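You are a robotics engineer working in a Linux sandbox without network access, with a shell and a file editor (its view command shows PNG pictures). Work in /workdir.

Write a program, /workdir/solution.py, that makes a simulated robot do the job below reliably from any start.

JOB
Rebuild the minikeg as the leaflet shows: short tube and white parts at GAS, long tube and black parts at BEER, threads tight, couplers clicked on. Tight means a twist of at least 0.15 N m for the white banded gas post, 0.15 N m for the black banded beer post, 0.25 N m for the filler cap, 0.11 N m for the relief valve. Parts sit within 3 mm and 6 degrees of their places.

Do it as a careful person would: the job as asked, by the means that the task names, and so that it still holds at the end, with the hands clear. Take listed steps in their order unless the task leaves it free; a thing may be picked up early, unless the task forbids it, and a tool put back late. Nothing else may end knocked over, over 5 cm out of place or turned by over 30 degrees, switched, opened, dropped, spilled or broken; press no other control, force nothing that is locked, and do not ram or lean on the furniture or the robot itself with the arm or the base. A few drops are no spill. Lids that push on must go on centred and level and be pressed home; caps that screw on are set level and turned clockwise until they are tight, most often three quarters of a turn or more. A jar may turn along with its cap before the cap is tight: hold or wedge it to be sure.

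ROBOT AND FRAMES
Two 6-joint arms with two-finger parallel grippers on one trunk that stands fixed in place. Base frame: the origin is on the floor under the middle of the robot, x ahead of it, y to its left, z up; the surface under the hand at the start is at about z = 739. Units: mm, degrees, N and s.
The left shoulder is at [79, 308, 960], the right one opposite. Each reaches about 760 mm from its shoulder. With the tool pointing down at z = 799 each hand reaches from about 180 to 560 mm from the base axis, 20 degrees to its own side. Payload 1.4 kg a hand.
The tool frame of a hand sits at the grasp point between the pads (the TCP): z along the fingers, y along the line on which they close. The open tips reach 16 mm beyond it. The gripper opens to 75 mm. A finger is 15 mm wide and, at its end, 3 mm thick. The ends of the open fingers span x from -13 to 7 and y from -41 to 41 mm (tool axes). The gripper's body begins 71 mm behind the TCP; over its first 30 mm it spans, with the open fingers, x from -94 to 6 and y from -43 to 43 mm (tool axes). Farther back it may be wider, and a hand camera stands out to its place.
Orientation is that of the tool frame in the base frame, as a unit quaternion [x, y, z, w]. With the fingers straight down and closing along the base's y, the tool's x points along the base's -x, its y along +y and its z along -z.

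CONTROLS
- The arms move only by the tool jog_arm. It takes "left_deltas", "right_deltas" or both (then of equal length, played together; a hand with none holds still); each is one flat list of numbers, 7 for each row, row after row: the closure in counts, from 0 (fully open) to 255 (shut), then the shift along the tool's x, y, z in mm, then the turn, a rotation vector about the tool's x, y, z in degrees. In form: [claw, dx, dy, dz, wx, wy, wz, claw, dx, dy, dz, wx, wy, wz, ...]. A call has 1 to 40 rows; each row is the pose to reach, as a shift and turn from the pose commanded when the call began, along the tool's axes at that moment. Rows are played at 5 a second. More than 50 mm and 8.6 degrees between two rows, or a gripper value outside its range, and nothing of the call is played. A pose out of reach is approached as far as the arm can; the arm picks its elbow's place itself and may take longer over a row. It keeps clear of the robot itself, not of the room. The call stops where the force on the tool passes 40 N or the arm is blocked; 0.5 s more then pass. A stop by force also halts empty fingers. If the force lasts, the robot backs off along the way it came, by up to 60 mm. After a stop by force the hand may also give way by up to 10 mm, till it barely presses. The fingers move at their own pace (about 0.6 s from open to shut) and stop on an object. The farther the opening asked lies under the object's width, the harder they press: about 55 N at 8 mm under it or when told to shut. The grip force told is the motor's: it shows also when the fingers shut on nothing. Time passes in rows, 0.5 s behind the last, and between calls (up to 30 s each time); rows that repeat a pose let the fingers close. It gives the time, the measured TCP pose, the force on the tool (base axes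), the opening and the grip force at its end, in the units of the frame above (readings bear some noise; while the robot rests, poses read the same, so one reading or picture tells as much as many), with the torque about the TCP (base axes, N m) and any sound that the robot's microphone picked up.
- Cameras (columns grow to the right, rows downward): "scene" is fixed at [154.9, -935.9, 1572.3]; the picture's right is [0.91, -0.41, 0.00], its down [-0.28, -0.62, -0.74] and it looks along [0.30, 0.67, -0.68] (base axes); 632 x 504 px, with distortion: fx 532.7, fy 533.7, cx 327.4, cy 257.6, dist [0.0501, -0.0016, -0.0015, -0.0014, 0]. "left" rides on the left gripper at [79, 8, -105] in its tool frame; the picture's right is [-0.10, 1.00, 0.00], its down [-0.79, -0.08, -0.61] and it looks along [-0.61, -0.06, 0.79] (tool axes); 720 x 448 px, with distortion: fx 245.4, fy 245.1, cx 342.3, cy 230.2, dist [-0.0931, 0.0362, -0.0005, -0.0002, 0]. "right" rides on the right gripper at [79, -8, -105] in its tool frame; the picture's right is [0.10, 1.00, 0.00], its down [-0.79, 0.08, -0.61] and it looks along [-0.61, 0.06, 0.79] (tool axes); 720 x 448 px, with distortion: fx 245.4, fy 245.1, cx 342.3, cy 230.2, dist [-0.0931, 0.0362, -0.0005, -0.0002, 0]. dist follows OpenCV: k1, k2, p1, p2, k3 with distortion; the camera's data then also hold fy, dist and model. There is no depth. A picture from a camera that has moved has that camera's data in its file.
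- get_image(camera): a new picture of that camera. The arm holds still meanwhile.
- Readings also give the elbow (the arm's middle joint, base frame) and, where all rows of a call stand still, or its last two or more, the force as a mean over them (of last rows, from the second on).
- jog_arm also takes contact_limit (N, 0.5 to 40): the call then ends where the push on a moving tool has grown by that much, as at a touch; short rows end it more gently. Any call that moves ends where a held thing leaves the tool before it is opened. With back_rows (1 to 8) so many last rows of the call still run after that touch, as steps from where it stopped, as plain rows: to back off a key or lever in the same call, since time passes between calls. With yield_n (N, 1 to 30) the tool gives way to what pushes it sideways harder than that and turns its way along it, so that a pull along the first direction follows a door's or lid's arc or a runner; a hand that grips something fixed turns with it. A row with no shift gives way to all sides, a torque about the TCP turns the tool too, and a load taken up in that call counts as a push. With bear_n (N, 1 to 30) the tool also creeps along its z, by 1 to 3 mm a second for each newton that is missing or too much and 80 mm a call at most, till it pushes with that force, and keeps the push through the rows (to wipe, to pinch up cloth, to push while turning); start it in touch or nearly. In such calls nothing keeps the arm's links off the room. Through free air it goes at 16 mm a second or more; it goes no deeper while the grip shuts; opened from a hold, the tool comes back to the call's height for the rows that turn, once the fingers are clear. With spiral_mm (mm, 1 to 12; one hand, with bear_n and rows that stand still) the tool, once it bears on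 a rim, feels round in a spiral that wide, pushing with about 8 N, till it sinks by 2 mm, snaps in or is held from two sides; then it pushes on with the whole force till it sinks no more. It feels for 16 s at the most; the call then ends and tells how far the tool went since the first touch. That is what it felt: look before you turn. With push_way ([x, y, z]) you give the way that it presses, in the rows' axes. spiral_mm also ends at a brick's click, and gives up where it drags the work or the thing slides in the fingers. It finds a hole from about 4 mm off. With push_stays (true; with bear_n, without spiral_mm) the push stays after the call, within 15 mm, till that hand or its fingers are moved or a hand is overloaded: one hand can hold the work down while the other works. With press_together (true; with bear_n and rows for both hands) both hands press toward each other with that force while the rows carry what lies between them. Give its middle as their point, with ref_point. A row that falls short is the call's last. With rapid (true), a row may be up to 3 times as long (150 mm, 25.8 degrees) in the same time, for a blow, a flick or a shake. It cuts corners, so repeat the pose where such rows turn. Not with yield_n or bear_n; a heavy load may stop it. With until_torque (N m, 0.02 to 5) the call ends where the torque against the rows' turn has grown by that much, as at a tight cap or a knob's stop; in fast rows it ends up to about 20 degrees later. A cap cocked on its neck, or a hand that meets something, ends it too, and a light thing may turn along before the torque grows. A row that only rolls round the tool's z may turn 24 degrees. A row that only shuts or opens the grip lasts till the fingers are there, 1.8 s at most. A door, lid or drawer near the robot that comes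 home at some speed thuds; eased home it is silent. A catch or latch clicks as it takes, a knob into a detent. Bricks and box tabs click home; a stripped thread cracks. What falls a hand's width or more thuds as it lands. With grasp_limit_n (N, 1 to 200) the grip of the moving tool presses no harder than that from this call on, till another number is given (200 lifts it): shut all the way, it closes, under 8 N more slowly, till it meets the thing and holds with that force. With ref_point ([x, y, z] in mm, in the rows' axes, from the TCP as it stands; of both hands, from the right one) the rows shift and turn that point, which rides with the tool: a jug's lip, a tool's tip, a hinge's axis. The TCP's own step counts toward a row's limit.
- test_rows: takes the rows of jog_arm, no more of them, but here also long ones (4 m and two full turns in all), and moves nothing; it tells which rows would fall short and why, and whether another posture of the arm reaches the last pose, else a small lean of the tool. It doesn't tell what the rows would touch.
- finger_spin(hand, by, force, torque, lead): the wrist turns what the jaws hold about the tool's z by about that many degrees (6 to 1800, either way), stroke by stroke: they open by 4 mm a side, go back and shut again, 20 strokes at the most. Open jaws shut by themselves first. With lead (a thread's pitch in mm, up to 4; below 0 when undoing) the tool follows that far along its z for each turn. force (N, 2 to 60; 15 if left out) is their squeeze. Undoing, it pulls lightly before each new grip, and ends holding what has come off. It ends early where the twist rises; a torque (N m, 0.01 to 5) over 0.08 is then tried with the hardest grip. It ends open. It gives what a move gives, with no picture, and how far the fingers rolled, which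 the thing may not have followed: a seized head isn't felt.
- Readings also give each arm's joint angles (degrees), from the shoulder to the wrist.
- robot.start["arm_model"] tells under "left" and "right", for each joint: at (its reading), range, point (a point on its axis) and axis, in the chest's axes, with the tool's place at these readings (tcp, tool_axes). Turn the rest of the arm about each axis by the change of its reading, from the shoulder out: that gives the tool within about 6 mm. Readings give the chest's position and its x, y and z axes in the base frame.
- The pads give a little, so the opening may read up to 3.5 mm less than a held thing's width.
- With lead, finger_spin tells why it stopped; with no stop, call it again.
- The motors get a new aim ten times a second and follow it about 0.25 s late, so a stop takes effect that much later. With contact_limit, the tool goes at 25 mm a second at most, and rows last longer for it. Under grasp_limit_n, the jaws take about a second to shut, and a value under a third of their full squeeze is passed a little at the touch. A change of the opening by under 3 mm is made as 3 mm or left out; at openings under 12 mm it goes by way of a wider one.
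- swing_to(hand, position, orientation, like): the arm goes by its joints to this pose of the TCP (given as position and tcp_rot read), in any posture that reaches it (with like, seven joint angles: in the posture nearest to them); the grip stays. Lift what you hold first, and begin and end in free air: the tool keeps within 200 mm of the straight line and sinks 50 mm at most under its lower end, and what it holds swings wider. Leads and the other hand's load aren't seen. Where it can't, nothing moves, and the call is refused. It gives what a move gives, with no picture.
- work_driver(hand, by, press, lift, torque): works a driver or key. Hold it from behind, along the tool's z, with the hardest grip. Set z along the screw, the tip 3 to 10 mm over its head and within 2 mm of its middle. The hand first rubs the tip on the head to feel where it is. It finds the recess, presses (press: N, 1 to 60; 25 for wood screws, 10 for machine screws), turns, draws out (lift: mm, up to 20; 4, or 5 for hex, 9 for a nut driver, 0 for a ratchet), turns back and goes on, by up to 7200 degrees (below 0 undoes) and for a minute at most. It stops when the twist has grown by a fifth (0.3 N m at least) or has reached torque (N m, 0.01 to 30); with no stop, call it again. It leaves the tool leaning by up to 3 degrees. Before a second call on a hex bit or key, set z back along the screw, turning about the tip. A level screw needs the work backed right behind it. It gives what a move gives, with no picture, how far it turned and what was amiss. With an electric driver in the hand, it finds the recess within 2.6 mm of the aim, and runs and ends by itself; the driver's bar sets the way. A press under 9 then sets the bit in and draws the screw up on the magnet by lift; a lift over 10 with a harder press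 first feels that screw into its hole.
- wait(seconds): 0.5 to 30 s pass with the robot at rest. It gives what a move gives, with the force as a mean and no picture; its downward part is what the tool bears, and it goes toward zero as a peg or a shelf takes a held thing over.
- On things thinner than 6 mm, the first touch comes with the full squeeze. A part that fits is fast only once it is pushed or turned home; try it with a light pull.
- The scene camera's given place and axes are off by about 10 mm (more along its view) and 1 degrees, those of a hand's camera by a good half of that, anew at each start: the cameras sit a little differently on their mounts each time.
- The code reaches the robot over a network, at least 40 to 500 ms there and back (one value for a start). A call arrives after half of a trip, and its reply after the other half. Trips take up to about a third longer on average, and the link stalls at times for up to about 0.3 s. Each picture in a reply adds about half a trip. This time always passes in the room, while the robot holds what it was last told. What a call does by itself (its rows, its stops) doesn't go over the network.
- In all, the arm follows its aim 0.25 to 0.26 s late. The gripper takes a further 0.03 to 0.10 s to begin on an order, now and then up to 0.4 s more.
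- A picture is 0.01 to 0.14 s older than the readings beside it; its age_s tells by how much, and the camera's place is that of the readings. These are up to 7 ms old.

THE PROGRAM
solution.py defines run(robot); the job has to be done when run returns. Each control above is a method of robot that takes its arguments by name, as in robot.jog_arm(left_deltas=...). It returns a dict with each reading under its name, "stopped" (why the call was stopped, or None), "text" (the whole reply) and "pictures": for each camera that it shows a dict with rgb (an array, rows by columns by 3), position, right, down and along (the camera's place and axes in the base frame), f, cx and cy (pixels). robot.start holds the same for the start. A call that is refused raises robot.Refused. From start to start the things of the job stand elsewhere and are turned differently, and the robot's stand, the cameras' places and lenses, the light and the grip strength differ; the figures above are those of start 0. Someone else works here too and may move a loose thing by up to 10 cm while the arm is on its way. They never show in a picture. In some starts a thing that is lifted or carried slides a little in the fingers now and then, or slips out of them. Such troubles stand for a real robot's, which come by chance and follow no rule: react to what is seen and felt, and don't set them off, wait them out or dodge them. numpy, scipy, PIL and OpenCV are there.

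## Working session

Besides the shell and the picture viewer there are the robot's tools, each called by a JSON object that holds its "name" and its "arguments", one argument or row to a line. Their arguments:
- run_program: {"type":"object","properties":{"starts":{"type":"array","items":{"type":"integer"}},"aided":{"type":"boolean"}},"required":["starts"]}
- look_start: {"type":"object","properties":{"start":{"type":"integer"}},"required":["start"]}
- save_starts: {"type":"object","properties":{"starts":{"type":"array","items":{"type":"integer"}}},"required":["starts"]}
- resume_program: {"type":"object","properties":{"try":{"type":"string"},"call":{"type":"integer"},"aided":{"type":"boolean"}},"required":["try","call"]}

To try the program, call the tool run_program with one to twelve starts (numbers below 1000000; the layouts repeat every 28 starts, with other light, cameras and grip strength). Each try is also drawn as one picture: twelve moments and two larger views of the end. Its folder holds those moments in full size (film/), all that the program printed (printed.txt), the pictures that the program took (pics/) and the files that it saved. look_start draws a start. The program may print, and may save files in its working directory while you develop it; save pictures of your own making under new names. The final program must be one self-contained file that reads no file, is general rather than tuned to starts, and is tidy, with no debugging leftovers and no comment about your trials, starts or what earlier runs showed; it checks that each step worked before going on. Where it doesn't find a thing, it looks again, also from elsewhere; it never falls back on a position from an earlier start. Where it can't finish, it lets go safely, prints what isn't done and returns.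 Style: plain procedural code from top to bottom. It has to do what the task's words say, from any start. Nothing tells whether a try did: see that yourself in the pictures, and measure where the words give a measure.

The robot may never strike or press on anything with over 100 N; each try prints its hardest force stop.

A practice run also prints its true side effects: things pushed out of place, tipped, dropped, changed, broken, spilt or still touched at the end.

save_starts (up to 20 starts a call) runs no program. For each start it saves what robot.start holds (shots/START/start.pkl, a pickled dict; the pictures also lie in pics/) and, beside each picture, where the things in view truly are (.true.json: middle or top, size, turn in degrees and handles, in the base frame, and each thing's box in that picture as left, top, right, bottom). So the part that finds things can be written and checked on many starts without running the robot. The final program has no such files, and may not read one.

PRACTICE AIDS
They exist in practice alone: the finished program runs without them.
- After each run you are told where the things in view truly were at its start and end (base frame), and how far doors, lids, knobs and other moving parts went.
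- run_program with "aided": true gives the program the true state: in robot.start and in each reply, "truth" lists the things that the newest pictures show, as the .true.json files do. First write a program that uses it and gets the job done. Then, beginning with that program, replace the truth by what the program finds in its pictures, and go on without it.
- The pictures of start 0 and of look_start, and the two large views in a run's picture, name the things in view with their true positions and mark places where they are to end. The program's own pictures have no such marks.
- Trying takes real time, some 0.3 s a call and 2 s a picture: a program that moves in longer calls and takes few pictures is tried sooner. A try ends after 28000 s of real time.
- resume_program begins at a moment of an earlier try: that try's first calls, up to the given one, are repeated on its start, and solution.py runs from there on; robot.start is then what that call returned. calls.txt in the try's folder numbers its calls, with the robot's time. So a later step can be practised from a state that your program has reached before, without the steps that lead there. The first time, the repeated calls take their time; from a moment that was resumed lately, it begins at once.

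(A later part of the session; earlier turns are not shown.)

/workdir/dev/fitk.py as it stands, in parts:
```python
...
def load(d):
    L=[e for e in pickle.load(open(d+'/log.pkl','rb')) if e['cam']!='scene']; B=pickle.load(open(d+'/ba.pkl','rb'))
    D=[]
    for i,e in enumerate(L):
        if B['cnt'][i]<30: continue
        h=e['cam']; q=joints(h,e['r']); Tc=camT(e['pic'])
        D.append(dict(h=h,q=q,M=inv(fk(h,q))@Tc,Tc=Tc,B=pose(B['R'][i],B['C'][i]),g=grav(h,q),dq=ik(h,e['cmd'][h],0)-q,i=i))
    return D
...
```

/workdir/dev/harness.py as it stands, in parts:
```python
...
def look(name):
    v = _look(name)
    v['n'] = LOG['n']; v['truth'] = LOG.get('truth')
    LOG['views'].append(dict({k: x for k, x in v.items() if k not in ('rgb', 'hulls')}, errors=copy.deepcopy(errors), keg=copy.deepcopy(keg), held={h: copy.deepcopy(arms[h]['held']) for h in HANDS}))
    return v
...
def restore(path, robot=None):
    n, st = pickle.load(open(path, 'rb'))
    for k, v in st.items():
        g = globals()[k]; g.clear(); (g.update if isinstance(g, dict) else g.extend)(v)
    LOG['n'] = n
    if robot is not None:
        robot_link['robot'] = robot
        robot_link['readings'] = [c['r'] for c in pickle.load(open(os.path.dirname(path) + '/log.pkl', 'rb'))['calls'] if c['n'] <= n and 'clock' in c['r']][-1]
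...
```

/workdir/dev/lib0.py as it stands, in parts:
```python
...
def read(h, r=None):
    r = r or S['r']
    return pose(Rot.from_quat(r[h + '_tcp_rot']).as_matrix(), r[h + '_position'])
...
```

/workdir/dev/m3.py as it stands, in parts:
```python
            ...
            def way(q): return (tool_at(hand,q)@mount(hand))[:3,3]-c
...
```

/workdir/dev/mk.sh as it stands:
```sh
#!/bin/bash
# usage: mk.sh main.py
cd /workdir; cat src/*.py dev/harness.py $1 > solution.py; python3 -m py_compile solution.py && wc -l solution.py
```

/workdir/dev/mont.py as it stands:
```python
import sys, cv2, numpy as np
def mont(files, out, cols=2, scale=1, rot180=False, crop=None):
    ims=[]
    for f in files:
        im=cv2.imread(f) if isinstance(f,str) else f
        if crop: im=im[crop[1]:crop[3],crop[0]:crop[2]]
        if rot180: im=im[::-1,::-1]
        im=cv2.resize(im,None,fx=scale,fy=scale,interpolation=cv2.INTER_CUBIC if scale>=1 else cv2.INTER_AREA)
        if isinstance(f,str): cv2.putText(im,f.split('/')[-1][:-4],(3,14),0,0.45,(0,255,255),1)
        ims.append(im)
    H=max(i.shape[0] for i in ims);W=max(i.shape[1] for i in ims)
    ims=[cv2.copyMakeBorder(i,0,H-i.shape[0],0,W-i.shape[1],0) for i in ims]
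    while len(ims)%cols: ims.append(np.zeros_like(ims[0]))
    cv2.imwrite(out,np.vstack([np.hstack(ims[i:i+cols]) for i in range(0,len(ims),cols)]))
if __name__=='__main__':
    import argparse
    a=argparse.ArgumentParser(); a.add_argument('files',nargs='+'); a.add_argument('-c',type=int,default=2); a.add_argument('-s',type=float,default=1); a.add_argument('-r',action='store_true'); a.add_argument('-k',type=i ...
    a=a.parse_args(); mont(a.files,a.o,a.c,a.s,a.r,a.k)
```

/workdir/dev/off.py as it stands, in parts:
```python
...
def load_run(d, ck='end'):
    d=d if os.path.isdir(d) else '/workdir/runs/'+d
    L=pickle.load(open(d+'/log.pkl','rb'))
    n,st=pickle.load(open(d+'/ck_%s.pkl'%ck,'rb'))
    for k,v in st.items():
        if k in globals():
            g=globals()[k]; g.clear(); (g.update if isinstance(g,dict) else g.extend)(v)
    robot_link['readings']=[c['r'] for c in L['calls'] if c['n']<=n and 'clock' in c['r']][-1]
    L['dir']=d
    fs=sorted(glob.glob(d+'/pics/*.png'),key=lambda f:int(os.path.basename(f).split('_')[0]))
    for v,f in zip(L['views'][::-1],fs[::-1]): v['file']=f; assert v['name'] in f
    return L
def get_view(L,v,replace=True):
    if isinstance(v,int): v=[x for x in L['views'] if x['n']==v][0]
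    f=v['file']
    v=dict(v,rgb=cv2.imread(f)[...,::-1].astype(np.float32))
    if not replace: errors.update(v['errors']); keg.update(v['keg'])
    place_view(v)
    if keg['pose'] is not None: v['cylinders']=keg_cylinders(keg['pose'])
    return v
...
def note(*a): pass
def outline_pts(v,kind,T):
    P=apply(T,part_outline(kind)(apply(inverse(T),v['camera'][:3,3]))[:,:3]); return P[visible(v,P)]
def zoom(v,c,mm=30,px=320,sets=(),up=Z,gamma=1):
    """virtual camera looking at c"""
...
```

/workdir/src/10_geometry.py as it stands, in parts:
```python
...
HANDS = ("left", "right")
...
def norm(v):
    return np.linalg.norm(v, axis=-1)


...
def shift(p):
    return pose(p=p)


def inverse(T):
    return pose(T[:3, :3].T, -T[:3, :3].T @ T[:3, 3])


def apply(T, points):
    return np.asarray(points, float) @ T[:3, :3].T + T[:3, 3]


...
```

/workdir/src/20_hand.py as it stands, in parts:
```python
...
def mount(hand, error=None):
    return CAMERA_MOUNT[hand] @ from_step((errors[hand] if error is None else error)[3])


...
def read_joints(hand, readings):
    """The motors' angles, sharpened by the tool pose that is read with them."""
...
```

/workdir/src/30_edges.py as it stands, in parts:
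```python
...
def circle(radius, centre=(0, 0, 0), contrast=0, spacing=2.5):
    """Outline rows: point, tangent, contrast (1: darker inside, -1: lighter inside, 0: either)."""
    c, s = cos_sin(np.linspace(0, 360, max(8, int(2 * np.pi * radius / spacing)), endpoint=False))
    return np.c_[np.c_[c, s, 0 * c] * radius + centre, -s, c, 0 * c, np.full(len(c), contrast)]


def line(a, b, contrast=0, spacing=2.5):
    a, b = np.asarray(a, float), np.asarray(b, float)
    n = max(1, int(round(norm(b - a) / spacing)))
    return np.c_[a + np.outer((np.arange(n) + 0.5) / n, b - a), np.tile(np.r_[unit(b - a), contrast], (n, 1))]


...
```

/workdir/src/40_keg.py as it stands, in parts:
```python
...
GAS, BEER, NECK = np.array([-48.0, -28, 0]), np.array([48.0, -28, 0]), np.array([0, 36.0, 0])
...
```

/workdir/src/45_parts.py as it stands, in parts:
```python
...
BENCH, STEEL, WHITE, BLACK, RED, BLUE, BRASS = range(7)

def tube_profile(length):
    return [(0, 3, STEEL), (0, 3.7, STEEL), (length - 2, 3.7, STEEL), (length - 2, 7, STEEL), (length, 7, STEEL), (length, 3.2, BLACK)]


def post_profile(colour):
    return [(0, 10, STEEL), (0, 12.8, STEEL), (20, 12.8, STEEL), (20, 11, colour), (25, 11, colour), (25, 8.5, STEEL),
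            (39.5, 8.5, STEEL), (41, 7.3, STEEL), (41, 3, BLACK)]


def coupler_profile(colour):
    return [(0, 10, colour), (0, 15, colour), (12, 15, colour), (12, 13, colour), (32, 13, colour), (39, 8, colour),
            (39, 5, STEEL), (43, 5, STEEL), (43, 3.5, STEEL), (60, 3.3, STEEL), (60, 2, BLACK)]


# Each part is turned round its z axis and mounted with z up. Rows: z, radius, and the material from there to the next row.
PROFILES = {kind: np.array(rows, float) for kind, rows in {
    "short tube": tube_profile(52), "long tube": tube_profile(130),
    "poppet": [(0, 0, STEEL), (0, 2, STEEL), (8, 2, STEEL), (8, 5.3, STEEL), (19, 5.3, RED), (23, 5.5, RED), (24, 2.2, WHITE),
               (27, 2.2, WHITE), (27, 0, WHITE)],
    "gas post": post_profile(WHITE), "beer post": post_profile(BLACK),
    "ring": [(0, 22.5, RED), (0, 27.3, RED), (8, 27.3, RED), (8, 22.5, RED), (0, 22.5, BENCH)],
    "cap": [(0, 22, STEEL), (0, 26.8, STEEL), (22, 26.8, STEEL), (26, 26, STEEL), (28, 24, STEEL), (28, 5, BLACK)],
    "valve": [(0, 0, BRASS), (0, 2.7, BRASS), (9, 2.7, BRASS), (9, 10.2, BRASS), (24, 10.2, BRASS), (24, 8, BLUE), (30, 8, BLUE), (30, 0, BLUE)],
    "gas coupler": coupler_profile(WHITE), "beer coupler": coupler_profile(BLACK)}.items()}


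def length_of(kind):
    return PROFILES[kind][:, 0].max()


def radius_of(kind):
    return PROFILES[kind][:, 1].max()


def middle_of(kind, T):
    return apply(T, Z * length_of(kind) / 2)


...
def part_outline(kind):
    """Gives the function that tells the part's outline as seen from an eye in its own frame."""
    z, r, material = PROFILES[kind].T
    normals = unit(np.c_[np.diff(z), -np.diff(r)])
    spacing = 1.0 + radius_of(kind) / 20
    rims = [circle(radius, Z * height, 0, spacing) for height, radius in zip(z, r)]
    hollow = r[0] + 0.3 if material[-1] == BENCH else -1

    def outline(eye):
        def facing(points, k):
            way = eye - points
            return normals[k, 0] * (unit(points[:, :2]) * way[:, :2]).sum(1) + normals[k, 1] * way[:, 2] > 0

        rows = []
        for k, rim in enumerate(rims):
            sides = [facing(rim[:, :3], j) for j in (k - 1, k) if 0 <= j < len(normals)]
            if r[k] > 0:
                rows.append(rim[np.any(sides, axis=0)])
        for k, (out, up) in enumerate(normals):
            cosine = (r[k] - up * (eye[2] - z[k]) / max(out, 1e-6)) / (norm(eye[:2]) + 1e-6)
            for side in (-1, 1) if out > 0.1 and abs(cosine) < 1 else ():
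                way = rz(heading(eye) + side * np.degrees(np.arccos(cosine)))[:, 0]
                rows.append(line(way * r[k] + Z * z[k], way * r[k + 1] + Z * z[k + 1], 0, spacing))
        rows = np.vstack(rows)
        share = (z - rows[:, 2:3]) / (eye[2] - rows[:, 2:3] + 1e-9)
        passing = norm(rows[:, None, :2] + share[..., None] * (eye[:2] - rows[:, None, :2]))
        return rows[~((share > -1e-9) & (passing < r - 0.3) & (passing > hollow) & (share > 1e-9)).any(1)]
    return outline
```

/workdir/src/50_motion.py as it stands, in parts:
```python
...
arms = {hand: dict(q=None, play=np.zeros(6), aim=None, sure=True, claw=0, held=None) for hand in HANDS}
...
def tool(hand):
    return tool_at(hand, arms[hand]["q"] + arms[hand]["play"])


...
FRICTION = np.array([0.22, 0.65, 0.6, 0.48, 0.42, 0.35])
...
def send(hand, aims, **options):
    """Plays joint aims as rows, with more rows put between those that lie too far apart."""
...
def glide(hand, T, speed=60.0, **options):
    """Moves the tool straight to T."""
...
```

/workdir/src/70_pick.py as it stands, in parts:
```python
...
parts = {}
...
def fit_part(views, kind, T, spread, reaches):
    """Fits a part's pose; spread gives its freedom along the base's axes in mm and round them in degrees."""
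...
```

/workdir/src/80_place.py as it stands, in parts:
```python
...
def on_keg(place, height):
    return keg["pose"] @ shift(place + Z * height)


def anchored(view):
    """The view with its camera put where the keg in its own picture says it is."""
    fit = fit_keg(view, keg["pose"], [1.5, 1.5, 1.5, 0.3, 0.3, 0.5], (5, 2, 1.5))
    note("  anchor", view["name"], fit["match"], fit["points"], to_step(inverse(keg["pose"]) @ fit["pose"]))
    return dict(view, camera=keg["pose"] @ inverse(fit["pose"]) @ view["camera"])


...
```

{"name": "resume_program", "arguments": {
  "try": "runs/013_start5",
  "call": 65,
  "aided": true
}}

```text
start 5: the program ran to its end; ended at 164 s after 48 calls; force stops 0; side effects: none; picture: runs/014_start5/film.png
truly, at the start (base frame, mm): minikeg middle [380.0, 2.0, 823.0], turned 90.0 degrees; short gas tube middle [454.0, 134.0, 773.0], turned 111.0 degrees; poppet valve middle [263.0, 358.0, 761.0], turned -27.0 degrees; long beer tube middle [476.0, 338.0, 818.0], turned -81.0 degrees; poppet valve middle [503.0, 182.0, 761.0], turned -93.0 degrees; sealing ring middle [398.0, -270.0, 751.0], turned 54.0 degrees; white banded gas post middle [558.0, 210.0, 760.0], turned -2.0 degrees; gas coupler middle [445.0, -184.0, 761.0], turned -5.0 degrees; black banded beer post middle [294.0, 132.0, 760.0], turned 149.0 degrees; beer coupler middle [593.0, -337.0, 761.0], turned 33.0 degrees; filler cap middle [571.0, -37.0, 761.0], turned -42.0 degrees; relief valve middle [580.0, 38.0, 758.0], turned -159.0 degrees; parts block middle [392.0, 265.0, 756.0], turned -85.0 degrees; tube rack middle [482.0, 307.0, 765.0], turned -81.0 degrees
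truly, at the end (base frame, mm): minikeg middle [380.0, 2.0, 823.0], turned 90.0 degrees; poppet valve middle [263.0, 358.0, 761.0], turned -27.0 degrees; long beer tube middle [476.0, 338.0, 818.0], turned -81.0 degrees; poppet valve middle [503.0, 182.0, 761.0], turned -93.0 degrees; sealing ring middle [398.0, -270.0, 751.0], turned 54.0 degrees; white banded gas post middle [558.0, 210.0, 760.0], turned -2.0 degrees; gas coupler middle [445.0, -184.0, 761.0], turned -5.0 degrees; black banded beer post middle [294.0, 132.0, 760.0], turned 149.0 degrees; beer coupler middle [593.0, -337.0, 761.0], turned 33.0 degrees; relief valve middle [580.0, 38.0, 758.0], turned -159.0 degrees; leaflet middle [778.0, -264.0, 880.0], turned -75.0 degrees; parts block middle [392.0, 265.0, 756.0], turned -85.0 degrees; tube rack middle [482.0, 307.0, 765.0], turned -81.0 degrees; clear varnish tin middle [906.0, -701.0, 787.0], turned -86.0 degrees
cpu 15 real 85 calls 113
```

```bash
cd /workdir && cat > dev/v2.py <<'E'
exec(open('/workdir/dev/off.py').read())
PROFILES['stub']=np.array([(0,8,1),(15,8,1),(16,7,1),(16,5.5,3),(12.8,4.1,3)]); PROFILES['neck']=np.array([(0,21,1),(24,21,1),(24,19,3),(22,17.7,3)])
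L=load_run('014_start5'); ims=[]
parts['stub']=dict(kind='stub',pose=on_keg(BEER,0)); parts['neck']=dict(kind='neck',pose=on_keg(NECK,0))
for l in open(L['dir']+'/notes.txt'):
    w=l.split()
    if w[2]!='SHOT': continue
    n=' '.join(w[3:-2])
    if not any(a==w[0] or a==n for a in sys.argv[1:]): continue
    v=get_view(L,int(w[0])); v['cylinders']=[]; k=parts[n]['kind']
    if k in('stub','neck'): v=anchored(v); T=parts[n]['pose']
    else:
        f=fit_part([v],k,parts[n]['pose'],[2,2,2,.5,.5,2],(20,8,4,2)); T=f['pose']; print(l.strip(),round(f['match'],2),f['moved'])
    Lk=length_of(k)
    c=middle_of(k,T) if 'tube' not in k else apply(T,Z*(Lk-8))
    ims.append(zoom(v,c,max(radius_of(k)*1.2,Lk*.6,15) if 'tube' not in k else 15,400,[outline_pts(v,k,T)[::2]],gamma=.8))
mont(ims,'tmp/a.png',4)
E
OMP_NUM_THREADS=1 python3 dev/v2.py poppet poppet2 "short tube" valve "gas post" stub
```

```text
68   94.0 SHOT short tube 58.23 77.27 0.56 [-0.11  0.72  0.1  -0.66 -0.05  0.  ]
70   96.1 SHOT short tube 66.38 81.31 0.58 [ 0.33  0.25  0.18 -0.01  0.2   0.  ]
72  100.7 SHOT poppet 68.81 74.72 0.46 [ 2.07  0.45  0.26  0.84 -0.44  0.  ]
74  102.3 SHOT poppet 57.96 68.04 0.38 [2.31 0.35 0.17 0.61 0.68 0.  ]
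80  110.2 SHOT poppet2 57.45 72.70 0.42 [ 2.35  0.24 -0.41  0.29 -0.79  0.  ]
82  112.1 SHOT poppet2 56.21 64.59 0.38 [ 1.33  0.62 -0.43 -1.17  0.14  0.  ]
84  115.5 SHOT gas post 66.90 92.04 0.33 [ 0.44  0.34 -0.88 -0.02 -0.44  0.21]
86  117.1 SHOT gas post 62.86 83.79 0.35 [ 0.26  0.99 -0.85  0.08  1.6   1.2 ]
90  131.3 SHOT valve 56.77 80.00 0.34 [-0.27 -1.12 -0.29  0.01  0.01 -0.11]
92  133.0 SHOT valve 71.94 85.82 0.46 [ 0.65  0.84 -0.49 -0.72 -0.3   0.23]
```

View /workdir/tmp/a.png

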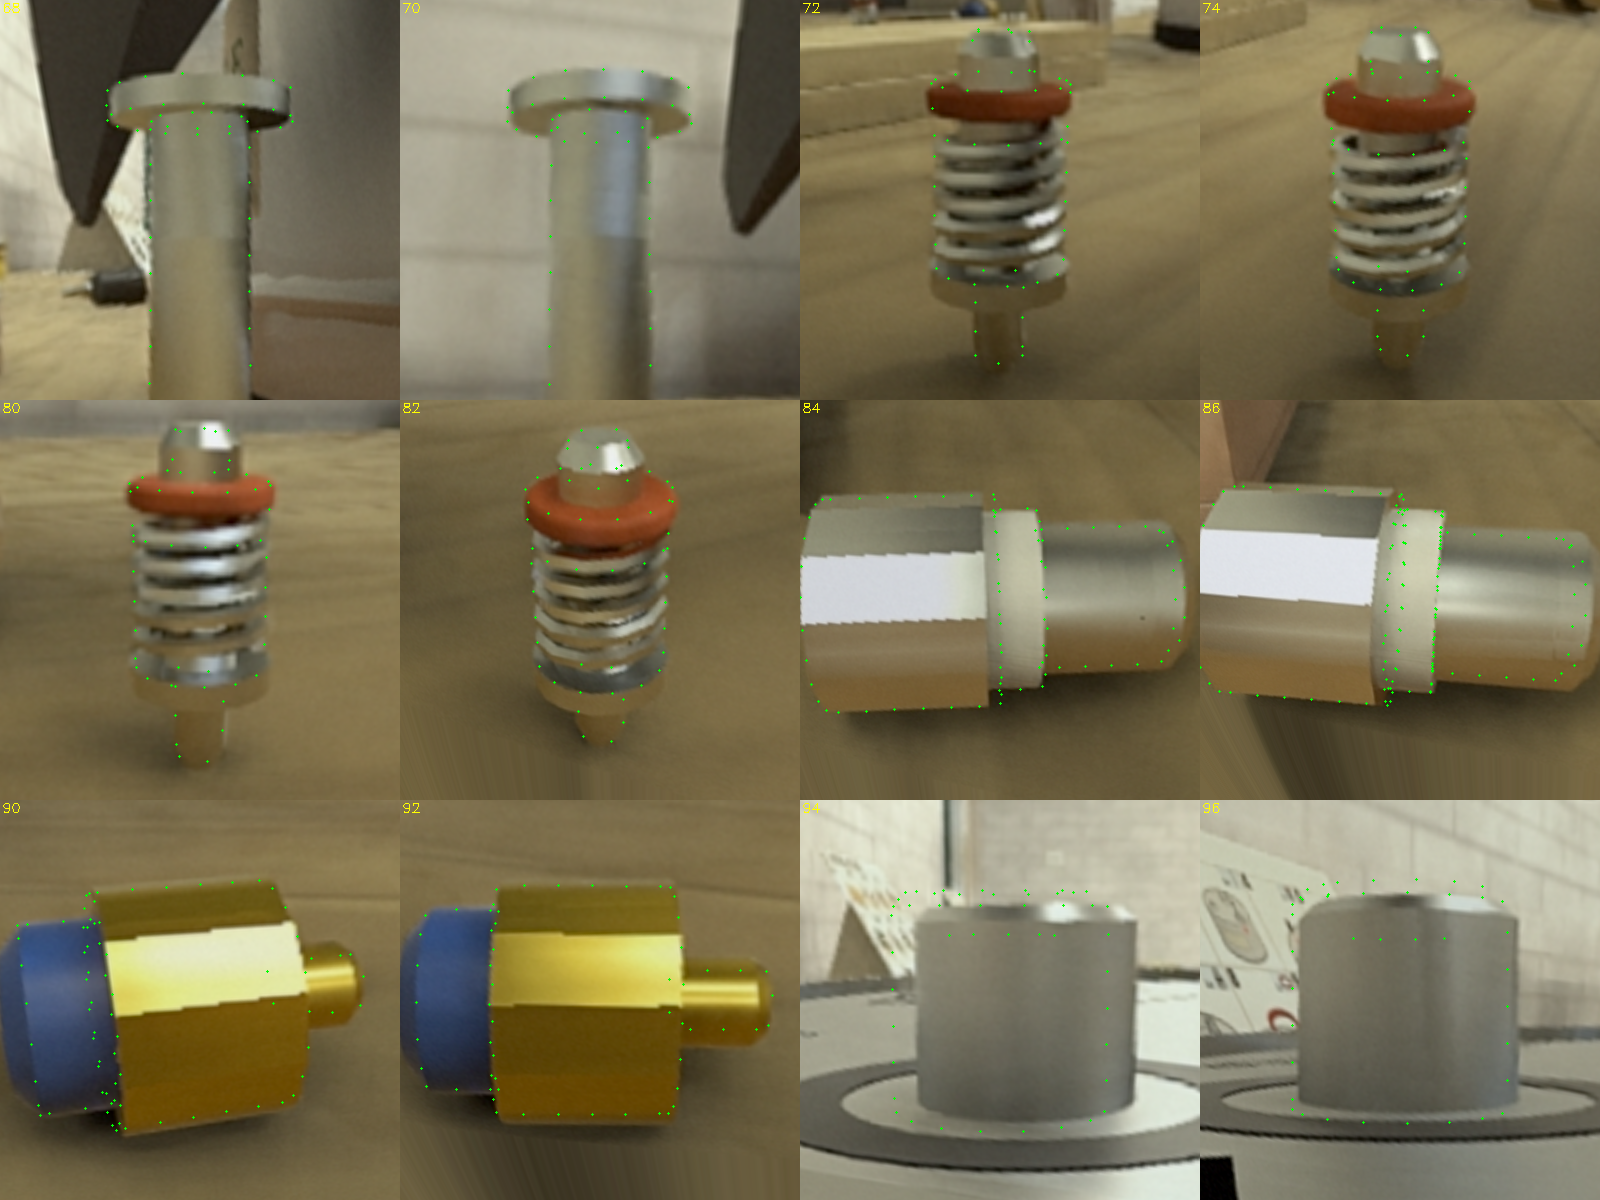

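```bash
cd /workdir && python3 - <<'E'
p='src/45_parts.py'; s=open(p).read()
a=s.index('def tube_profile'); b=s.index('def length_of')
s=s[:a]+'''def tube_profile(length):
    return [(0, 3, STEEL), (0, 3.8, STEEL), (length - 2, 3.8, STEEL), (length - 2, 7, STEEL), (length, 7, STEEL), (length, 3.2, BLACK)]


def post_profile(colour):
    return [(0, 10, STEEL), (0, 12.9, STEEL), (19, 12.9, STEEL), (20, 11, colour), (25, 11, colour), (25, 9, STEEL),
            (39.5, 9, STEEL), (41, 7.5, STEEL), (41, 3.5, BLACK)]


def coupler_profile(colour):
    return [(0, 10, colour), (0, 15, colour), (12, 15, colour), (12, 13, colour), (32, 13, colour), (39, 8, colour),
            (39, 5, STEEL), (43, 5, STEEL), (43, 3.5, STEEL), (60, 3.3, STEEL), (60, 2, BLACK)]


# Each part is turned round its z axis and mounted with z up. Rows: z, radius, and the material from there to the next row.
PROFILES = {kind: np.array(rows, float) for kind, rows in {
    "short tube": tube_profile(52), "long tube": tube_profile(130),
    "poppet": [(0, 0, STEEL), (0.4, 2, STEEL), (6, 2, STEEL), (6, 5.5, STEEL), (8.2, 5.4, STEEL), (20.2, 5, RED), (21.5, 5.6, RED),
               (22.8, 3.1, STEEL), (25.5, 3.1, STEEL), (27, 2, STEEL)],
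    "gas post": post_profile(WHITE), "beer post": post_profile(BLACK),
    "ring": [(0, 22.5, RED), (0, 27.3, RED), (8, 27.3, RED), (8, 22.5, RED), (0, 22.5, BENCH)],
    "cap": [(0, 22, STEEL), (0, 26.8, STEEL), (22, 26.8, STEEL), (26, 26, STEEL), (28, 24, STEEL), (28, 5, BLACK)],
    "valve": [(0, 0, BRASS), (0.5, 3.9, BRASS), (8, 3.9, BRASS), (8, 10.4, BRASS), (23, 10.4, BRASS), (23, 8.1, BLUE), (29.5, 8.1, BLUE), (32, 5.5, BLUE)],
    "gas coupler": coupler_profile(WHITE), "beer coupler": coupler_profile(BLACK)}.items()}


'''+s[b:]
a=s.index("        share = (z - rows"); b=s.index("    return outline")
s=s[:a]+'''        way = eye - rows[:, :3] + 1e-9
        share = np.c_[(z - rows[:, 2:3]) / way[:, 2:], -(rows[:, :2] * way[:, :2]).sum(1) / (way[:, :2] ** 2).sum(1)]
        passing = norm(rows[:, None, :2] + share[..., None] * way[:, None, :2])
        solid = np.c_[np.tile(r, (len(rows), 1)), np.interp(rows[:, 2] + share[:, -1] * way[:, 2], z[:z.argmax() + 1], r[:z.argmax() + 1], 0, 0)]
        return rows[~((share > 1e-6) & (passing < solid - 0.3) & (passing > hollow)).any(1)]
'''+s[b:]
open(p,'w').write(s)
E
OMP_NUM_THREADS=1 python3 dev/v2.py 80 92 "beer post" cap ring neck "gas coupler" "beer coupler"
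```

```text
80  110.2 SHOT poppet2 57.45 72.70 0.48 [ 1.78  0.38 -0.16 -0.11 -0.65  0.  ]
88  123.4 SHOT beer post 58.93 88.88 0.42 [-0.08  1.09 -0.5   0.69  1.11 -0.23]
92  133.0 SHOT valve 71.94 85.82 0.41 [ 0.77  1.23 -0.72 -1.71 -0.7  -0.82]
103  150.7 SHOT ring 77.36 62.65 0.62 [-0.63 -0.22  0.02 -0.29 -0.67  0.  ]
105  152.2 SHOT ring 74.62 59.08 0.6 [-0.64 -0.56  0.11 -0.44 -0.74  0.  ]
107  155.5 SHOT gas coupler 81.08 86.04 0.49 [-0.18 -0.77 -0.19  0.08  0.79  0.04]
109  157.1 SHOT gas coupler 90.78 89.45 0.51 [-0.26 -1.59  0.09  0.    0.02  0.15]
111  162.0 SHOT beer coupler 78.52 81.62 0.48 [-0.3  -0.05 -0.31  0.48 -0.75  0.24]
113  163.4 SHOT beer coupler 80.70 81.93 0.46 [-0.14  0.6  -0.25 -0.07  0.12  0.28]
```

View /workdir/tmp/a.png

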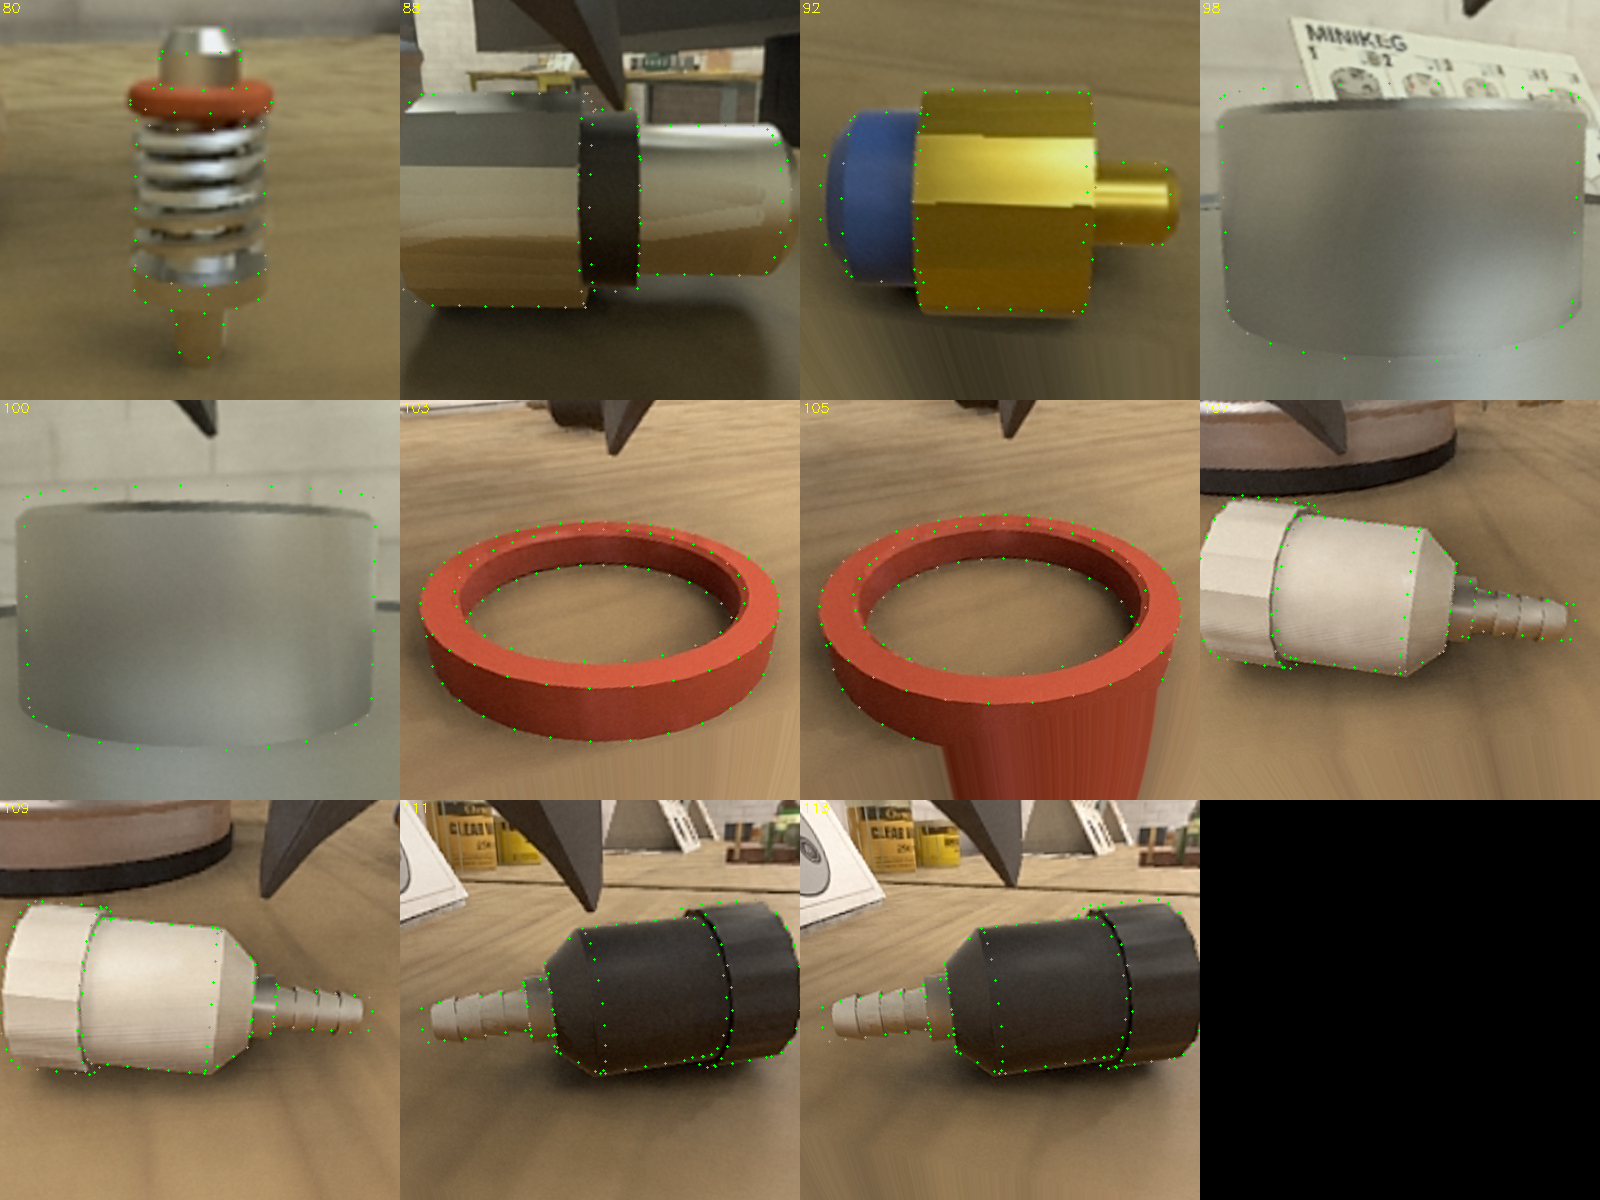

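```bash
cd /workdir && cat dev/plot.py | head -20; cat > dev/n1.py <<'E'
exec(open('/workdir/dev/off.py').read())
P=[[] for _ in range(6)]
for d in sys.argv[1:]:
    L=pickle.load(open('runs/'+d+'/log.pkl','rb')); C=[c for c in L['calls'] if 'clock' in c['r']]
    for a,b,c in zip(C,C[1:],C[2:]):
        for h in HANDS:
            if b['kw'].get(h+'_deltas',99)<=3 and b['kw'].get(h+'_deltas')>1:
                q0,q1=read_joints(h,a['r']),read_joints(h,b['r']); aim=c['aim'][h]
                for j in range(6):
                    if abs(aim[j]-q0[j])>abs(b['aim'][h][j]-q0[j]) or (aim[j]-q0[j])*(b['aim'][h][j]-q0[j])<0: P[j].append((aim[j]-q0[j],q1[j]-q0[j],sys.argv.index(d)))
ims=[]
for j in range(6):
    im=np.full((300,400,3),255,np.uint8)
    for t in np.arange(-2,2.1,.5): cv2.line(im,(int(200+t*130),0),(int(200+t*130),300),(200,200,200)); cv2.line(im,(0,int(150+t*200)),(400,int(150+t*200)),(200,200,200))
    for x,y,k in P[j]: cv2.circle(im,(int(200+x*130),int(150-y*200)),2,[(255,0,0),(0,0,255),(0,150,0),(0,0,0)][k%4],-1)
    cv2.putText(im,'J%d'%(j+1),(5,20),0,.6,(0,0,0)); ims.append(im)
mont(ims,'tmp/a.png',3)
E
OMP_NUM_THREADS=1 python3 dev/n1.py 013_start5 013_start8
```

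```text
import cv2,numpy as np
COL=[(0,0,255),(0,160,0),(255,0,0),(0,160,200),(200,0,200),(160,160,0),(0,0,0)]
def plot(series,W=420,H=300,title=''):
    im=np.full((H,W,3),255,np.uint8)
    xs=np.concatenate([s[0] for s in series]);ys=np.concatenate([s[1] for s in series])
    x0,x1,y0,y1=xs.min(),xs.max()+1e-9,ys.min(),ys.max()+1e-9
    f=lambda x,y:(int(40+(x-x0)/(x1-x0)*(W-50)),int(H-20-(y-y0)/(y1-y0)*(H-35)))
    for t in np.linspace(0,1,5):
        x=x0+t*(x1-x0);y=y0+t*(y1-y0)
        cv2.line(im,f(x,y0),f(x,y1),(225,)*3);cv2.line(im,f(x0,y),f(x1,y),(225,)*3)
        cv2.putText(im,'%.3g'%x,(f(x,y0)[0]-18,H-5),0,.35,0);cv2.putText(im,'%.3g'%y,(0,f(x0,y)[1]+4),0,.35,0)
    for k,(x,y) in enumerate(series):
        P=[f(a,b) for a,b in zip(x,y)]; cv2.polylines(im,[np.array(P)],False,COL[k%7],1,cv2.LINE_AA)
        for p in P: cv2.circle(im,p,2,COL[k%7],-1)
    cv2.putText(im,title,(45,11),0,.4,0)
    return im
```

View /workdir/tmp/a.png

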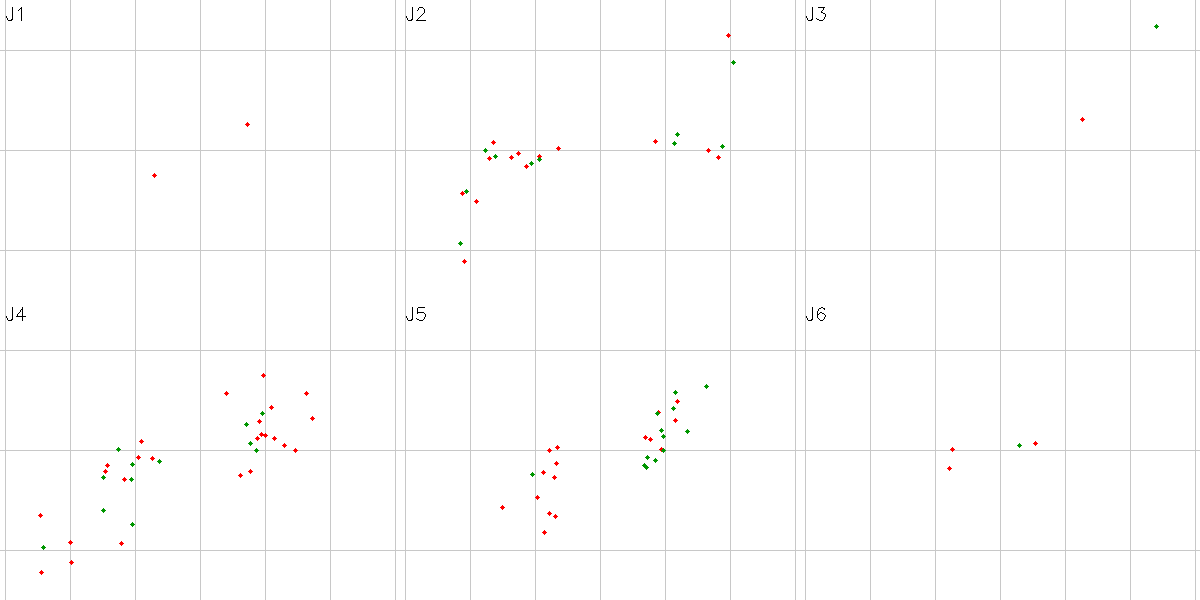

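```bash
cd /workdir && python3 - <<'E'
p='src/45_parts.py'; s=open(p).read()
s=s.replace("(19, 12.9, STEEL), (20, 11, colour), (25, 11, colour), (25, 9, STEEL)","(19, 12.9, STEEL), (19, 11, colour), (25, 11, colour), (25, 9, STEEL)")
s=s.replace("(0, 15, colour), (12, 15, colour), (12, 13, colour), (32, 13, colour)","(0, 14.7, colour), (12, 14.7, colour), (12, 13, colour), (33, 13, colour)")
s=s.replace("[(0, 22.5, RED), (0, 27.3, RED), (8, 27.3, RED), (8, 22.5, RED), (0, 22.5, BENCH)]","[(0, 22, RED), (0, 27.1, RED), (8, 27.1, RED), (8, 22, RED), (0, 22, BENCH)]")
open(p,'w').write(s)
E
cat > dev/m4.py <<'E'
def main(robot):
    restore('/workdir/runs/013_start5/ck_lined poppet2.pkl',robot)
    hand='left'; arm=arms[hand]; g=arm['held']['grip'][:3,3]
    glide(hand,shift(Z*12)@tool(hand))
    def rec(tag):
        v=look(hand); a=anchored(v); B=inverse(on_keg(BEER,0))
        e=apply(B@tool(hand),g); c=apply(B@a['camera']@inverse(mount(hand)),g)
        note('REC',tag,'enc',e,'cam-enc',c-e,'lead',arm['aim']-arm['q'],'dq',arm['q']-q0)
    q0=arm['q'].copy(); rec('start')
    E=np.eye(6)
    for k in range(3): send(hand,[arm['aim']]*2); rec('hold')
    a=arm['q']+0.2*(arm['aim']-arm['q']); send(hand,[a,a]); rec('centre')
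    for j in (5,4,3,1):
        for d in (1,2,0,-1,0):
            b=a+E[j]*(np.sign(d)*FRICTION[j]+d*(.2 if j in(3,4) else .5))
            send(hand,list(np.linspace(arm['aim'],b,4)[1:])+[b]); rec('J%d %2d'%(j+1,d))
E
dev/mk.sh dev/m4.py
```

```text
1269 solution.py
```

{"name": "resume_program", "arguments": {
  "try": "runs/013_start5",
  "call": 202
}}

```text
start 5: the program ran to its end; ended at 321 s after 50 calls; force stops 0; side effects: kh poppet1 is still touched; picture: runs/015_start5/film.png
truly, at the start (base frame, mm): minikeg middle [380.0, 2.0, 823.0], turned 90.0 degrees; short gas tube middle [454.0, 134.0, 773.0], turned 111.0 degrees; poppet valve middle [263.0, 358.0, 761.0], turned -27.0 degrees; long beer tube middle [476.0, 338.0, 818.0], turned -81.0 degrees; poppet valve middle [503.0, 182.0, 761.0], turned -93.0 degrees; sealing ring middle [398.0, -270.0, 751.0], turned 54.0 degrees; white banded gas post middle [558.0, 210.0, 760.0], turned -2.0 degrees; gas coupler middle [445.0, -184.0, 761.0], turned -5.0 degrees; black banded beer post middle [294.0, 132.0, 760.0], turned 149.0 degrees; beer coupler middle [593.0, -337.0, 761.0], turned 33.0 degrees; filler cap middle [571.0, -37.0, 761.0], turned -42.0 degrees; relief valve middle [580.0, 38.0, 758.0], turned -159.0 degrees; parts block middle [392.0, 265.0, 756.0], turned -85.0 degrees; tube rack middle [482.0, 307.0, 765.0], turned -81.0 degrees
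truly, at the end (base frame, mm): minikeg middle [380.0, 2.0, 823.0], turned 90.0 degrees; short gas tube middle [409.0, -46.0, 867.0], turned 113.0 degrees; poppet valve middle [408.0, -46.0, 900.0], turned -164.0 degrees; long beer tube middle [408.0, 50.0, 828.0], turned -111.0 degrees; poppet valve middle [409.0, 49.0, 924.0], turned -148.0 degrees; sealing ring middle [398.0, -270.0, 751.0], turned 54.0 degrees; white banded gas post middle [558.0, 210.0, 760.0], turned -2.0 degrees; gas coupler middle [445.0, -184.0, 761.0], turned -5.0 degrees; black banded beer post middle [294.0, 132.0, 760.0], turned 149.0 degrees; beer coupler middle [593.0, -337.0, 761.0], turned 33.0 degrees; filler cap middle [571.0, -37.0, 761.0], turned -42.0 degrees; relief valve middle [580.0, 38.0, 758.0], turned -159.0 degrees; parts block middle [392.0, 265.0, 756.0], turned -85.0 degrees; tube rack middle [482.0, 307.0, 765.0], turned -81.0 degrees
cpu 1 real 63 calls 252
```

```bash
cd /workdir && grep REC runs/015_start5/notes.txt | cut -c17-
```

```text
start enc [ 0.27 -0.38 32.9 ] cam-enc [ 0.09  0.95 -0.39] lead [ 0.09 -0.55 -0.71  0.61  0.11  0.08] dq [0. 0. 0. 0. 0. 0.]
hold enc [ 0.27 -0.38 32.9 ] cam-enc [ 0.06  0.93 -0.46] lead [ 0.09 -0.55 -0.71  0.61  0.11  0.08] dq [0. 0. 0. 0. 0. 0.]
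hold enc [ 0.27 -0.38 32.9 ] cam-enc [ 0.07  0.92 -0.45] lead [ 0.09 -0.55 -0.71  0.61  0.11  0.08] dq [0. 0. 0. 0. 0. 0.]
hold enc [ 0.27 -0.38 32.9 ] cam-enc [ 0.04  0.91 -0.49] lead [ 0.09 -0.55 -0.71  0.61  0.11  0.08] dq [0. 0. 0. 0. 0. 0.]
centre enc [ 0.34 -0.11 32.59] cam-enc [ 0.05  0.75 -0.27] lead [ 0.03 -0.14 -0.17  0.1  -0.01  0.02] dq [-0.01  0.03  0.02  0.03  0.03 -0.  ]
J6  1 enc [ 0.51 -0.1  32.6 ] cam-enc [ 0.21  0.68 -0.19] lead [ 0.01 -0.11 -0.18  0.08 -0.08  0.59] dq [0.01 0.   0.04 0.04 0.1  0.28]
J6  2 enc [ 0.69 -0.36 32.63] cam-enc [ 0.41  0.54 -0.36] lead [ 0.12 -0.12 -0.17  0.07  0.06  0.51] dq [-0.1   0.01  0.02  0.05 -0.04  0.85]
J6  0 enc [ 0.85  0.38 33.05] cam-enc [ 0.46  0.59 -0.13] lead [ 0.09 -0.13 -0.06 -0.18 -0.01 -0.38] dq [-0.07  0.02 -0.09  0.3   0.03  0.4 ]
J6 -1 enc [-0.12  0.1  34.53] cam-enc [ 0.31  0.56 -0.53] lead [ 0.11 -0.12  0.26 -0.31  0.07 -0.41] dq [-0.09  0.01 -0.4   0.43 -0.05 -0.42]
J6  0 enc [ 0.05 -0.14 34.3 ] cam-enc [ 0.28  0.7  -0.21] lead [ 0.01 -0.15  0.25 -0.27 -0.05  0.24] dq [ 0.01  0.05 -0.39  0.4   0.07 -0.22]
J5  1 enc [-0.35  0.44 34.24] cam-enc [ 0.14  0.4  -0.27] lead [ 0.04 -0.14  0.23 -0.31  0.34  0.2 ] dq [-0.02  0.03 -0.37  0.43  0.3  -0.18]
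J5  2 enc [-0.52  0.54 34.24] cam-enc [ 0.28  0.36 -0.27] lead [ 0.08 -0.14  0.23 -0.3   0.53  0.22] dq [-0.07  0.03 -0.37  0.43  0.31 -0.21]
J5  0 enc [-0.35 -0.2  34.23] cam-enc [-0.03  0.62 -0.13] lead [ 0.03 -0.08  0.17 -0.14 -0.16  0.03] dq [-0.01 -0.03 -0.31  0.26  0.18 -0.01]
J5 -1 enc [ 0.59 -0.67 34.22] cam-enc [-0.06  0.68 -0.22] lead [-0.02 -0.13  0.21 -0.22 -0.47 -0.01] dq [ 0.03  0.02 -0.35  0.34 -0.13  0.03]
J5  0 enc [ 0.41 -0.26 34.27] cam-enc [ 0.43  0.68 -0.23] lead [ 0.07 -0.15  0.24 -0.3   0.09 -0.02] dq [-0.05  0.04 -0.38  0.42 -0.07  0.04]
J4  1 enc [ 1.66  1.34 34.26] cam-enc [ 0.24  0.51 -0.24] lead [ 0.05 -0.13  0.25 -0.07  0.13  0.05] dq [-0.04  0.02 -0.4   0.87 -0.11 -0.03]
J4  2 enc [ 1.51  1.51 34.18] cam-enc [ 0.39  0.35 -0.14] lead [ 0.1  -0.1   0.22  0.16  0.09 -0.  ] dq [-0.08 -0.01 -0.36  0.84 -0.07  0.02]
J4  0 enc [ 1.29  1.2  34.29] cam-enc [ 0.52  0.48 -0.22] lead [ 0.11 -0.13  0.26 -0.68  0.11 -0.  ] dq [-0.09  0.03 -0.4   0.81 -0.09  0.02]
J4 -1 enc [ 0.11 -0.39 34.25] cam-enc [ 0.39  0.38 -0.18] lead [ 0.13 -0.11  0.2  -0.88  0.18  0.06] dq [-0.12  0.   -0.34  0.32 -0.15 -0.05]
J4  0 enc [-0.21 -0.82 34.25] cam-enc [ 0.41  0.29 -0.07] lead [ 0.11 -0.14  0.22 -0.1   0.11  0.06] dq [-0.09  0.03 -0.36  0.22 -0.09 -0.04]
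J2  1 enc [-0.25 -0.88 32.88] cam-enc [ 0.45  0.28 -0.33] lead [ 0.1   0.81  0.21 -0.04  0.08  0.06] dq [-0.08  0.23 -0.36  0.17 -0.06 -0.04]
J2  2 enc [ 0.95  0.53 25.16] cam-enc [ 0.43  0.49 -0.51] lead [ 0.1   0.28  0.15 -0.17  0.11  0.07] dq [-0.09  1.26 -0.29  0.3  -0.09 -0.05]
J2  0 enc [ 0.57  0.11 27.16] cam-enc [-0.05  0.42  0.17] lead [ 0.12 -0.88  0.01  0.02  0.14  0.12] dq [-0.1   0.77 -0.15  0.1  -0.12 -0.11]
J2 -1 enc [-0.18 -0.7  34.16] cam-enc [0.25 0.52 0.15] lead [ 0.1  -1.09  0.06  0.03  0.08  0.11] dq [-0.08 -0.17 -0.2   0.09 -0.06 -0.09]
J2  0 enc [-0.1  -0.43 33.94] cam-enc [0.34 0.52 0.37] lead [ 0.12  0.04  0.03 -0.    0.08  0.12] dq [-0.11 -0.15 -0.17  0.12 -0.06 -0.1 ]
```

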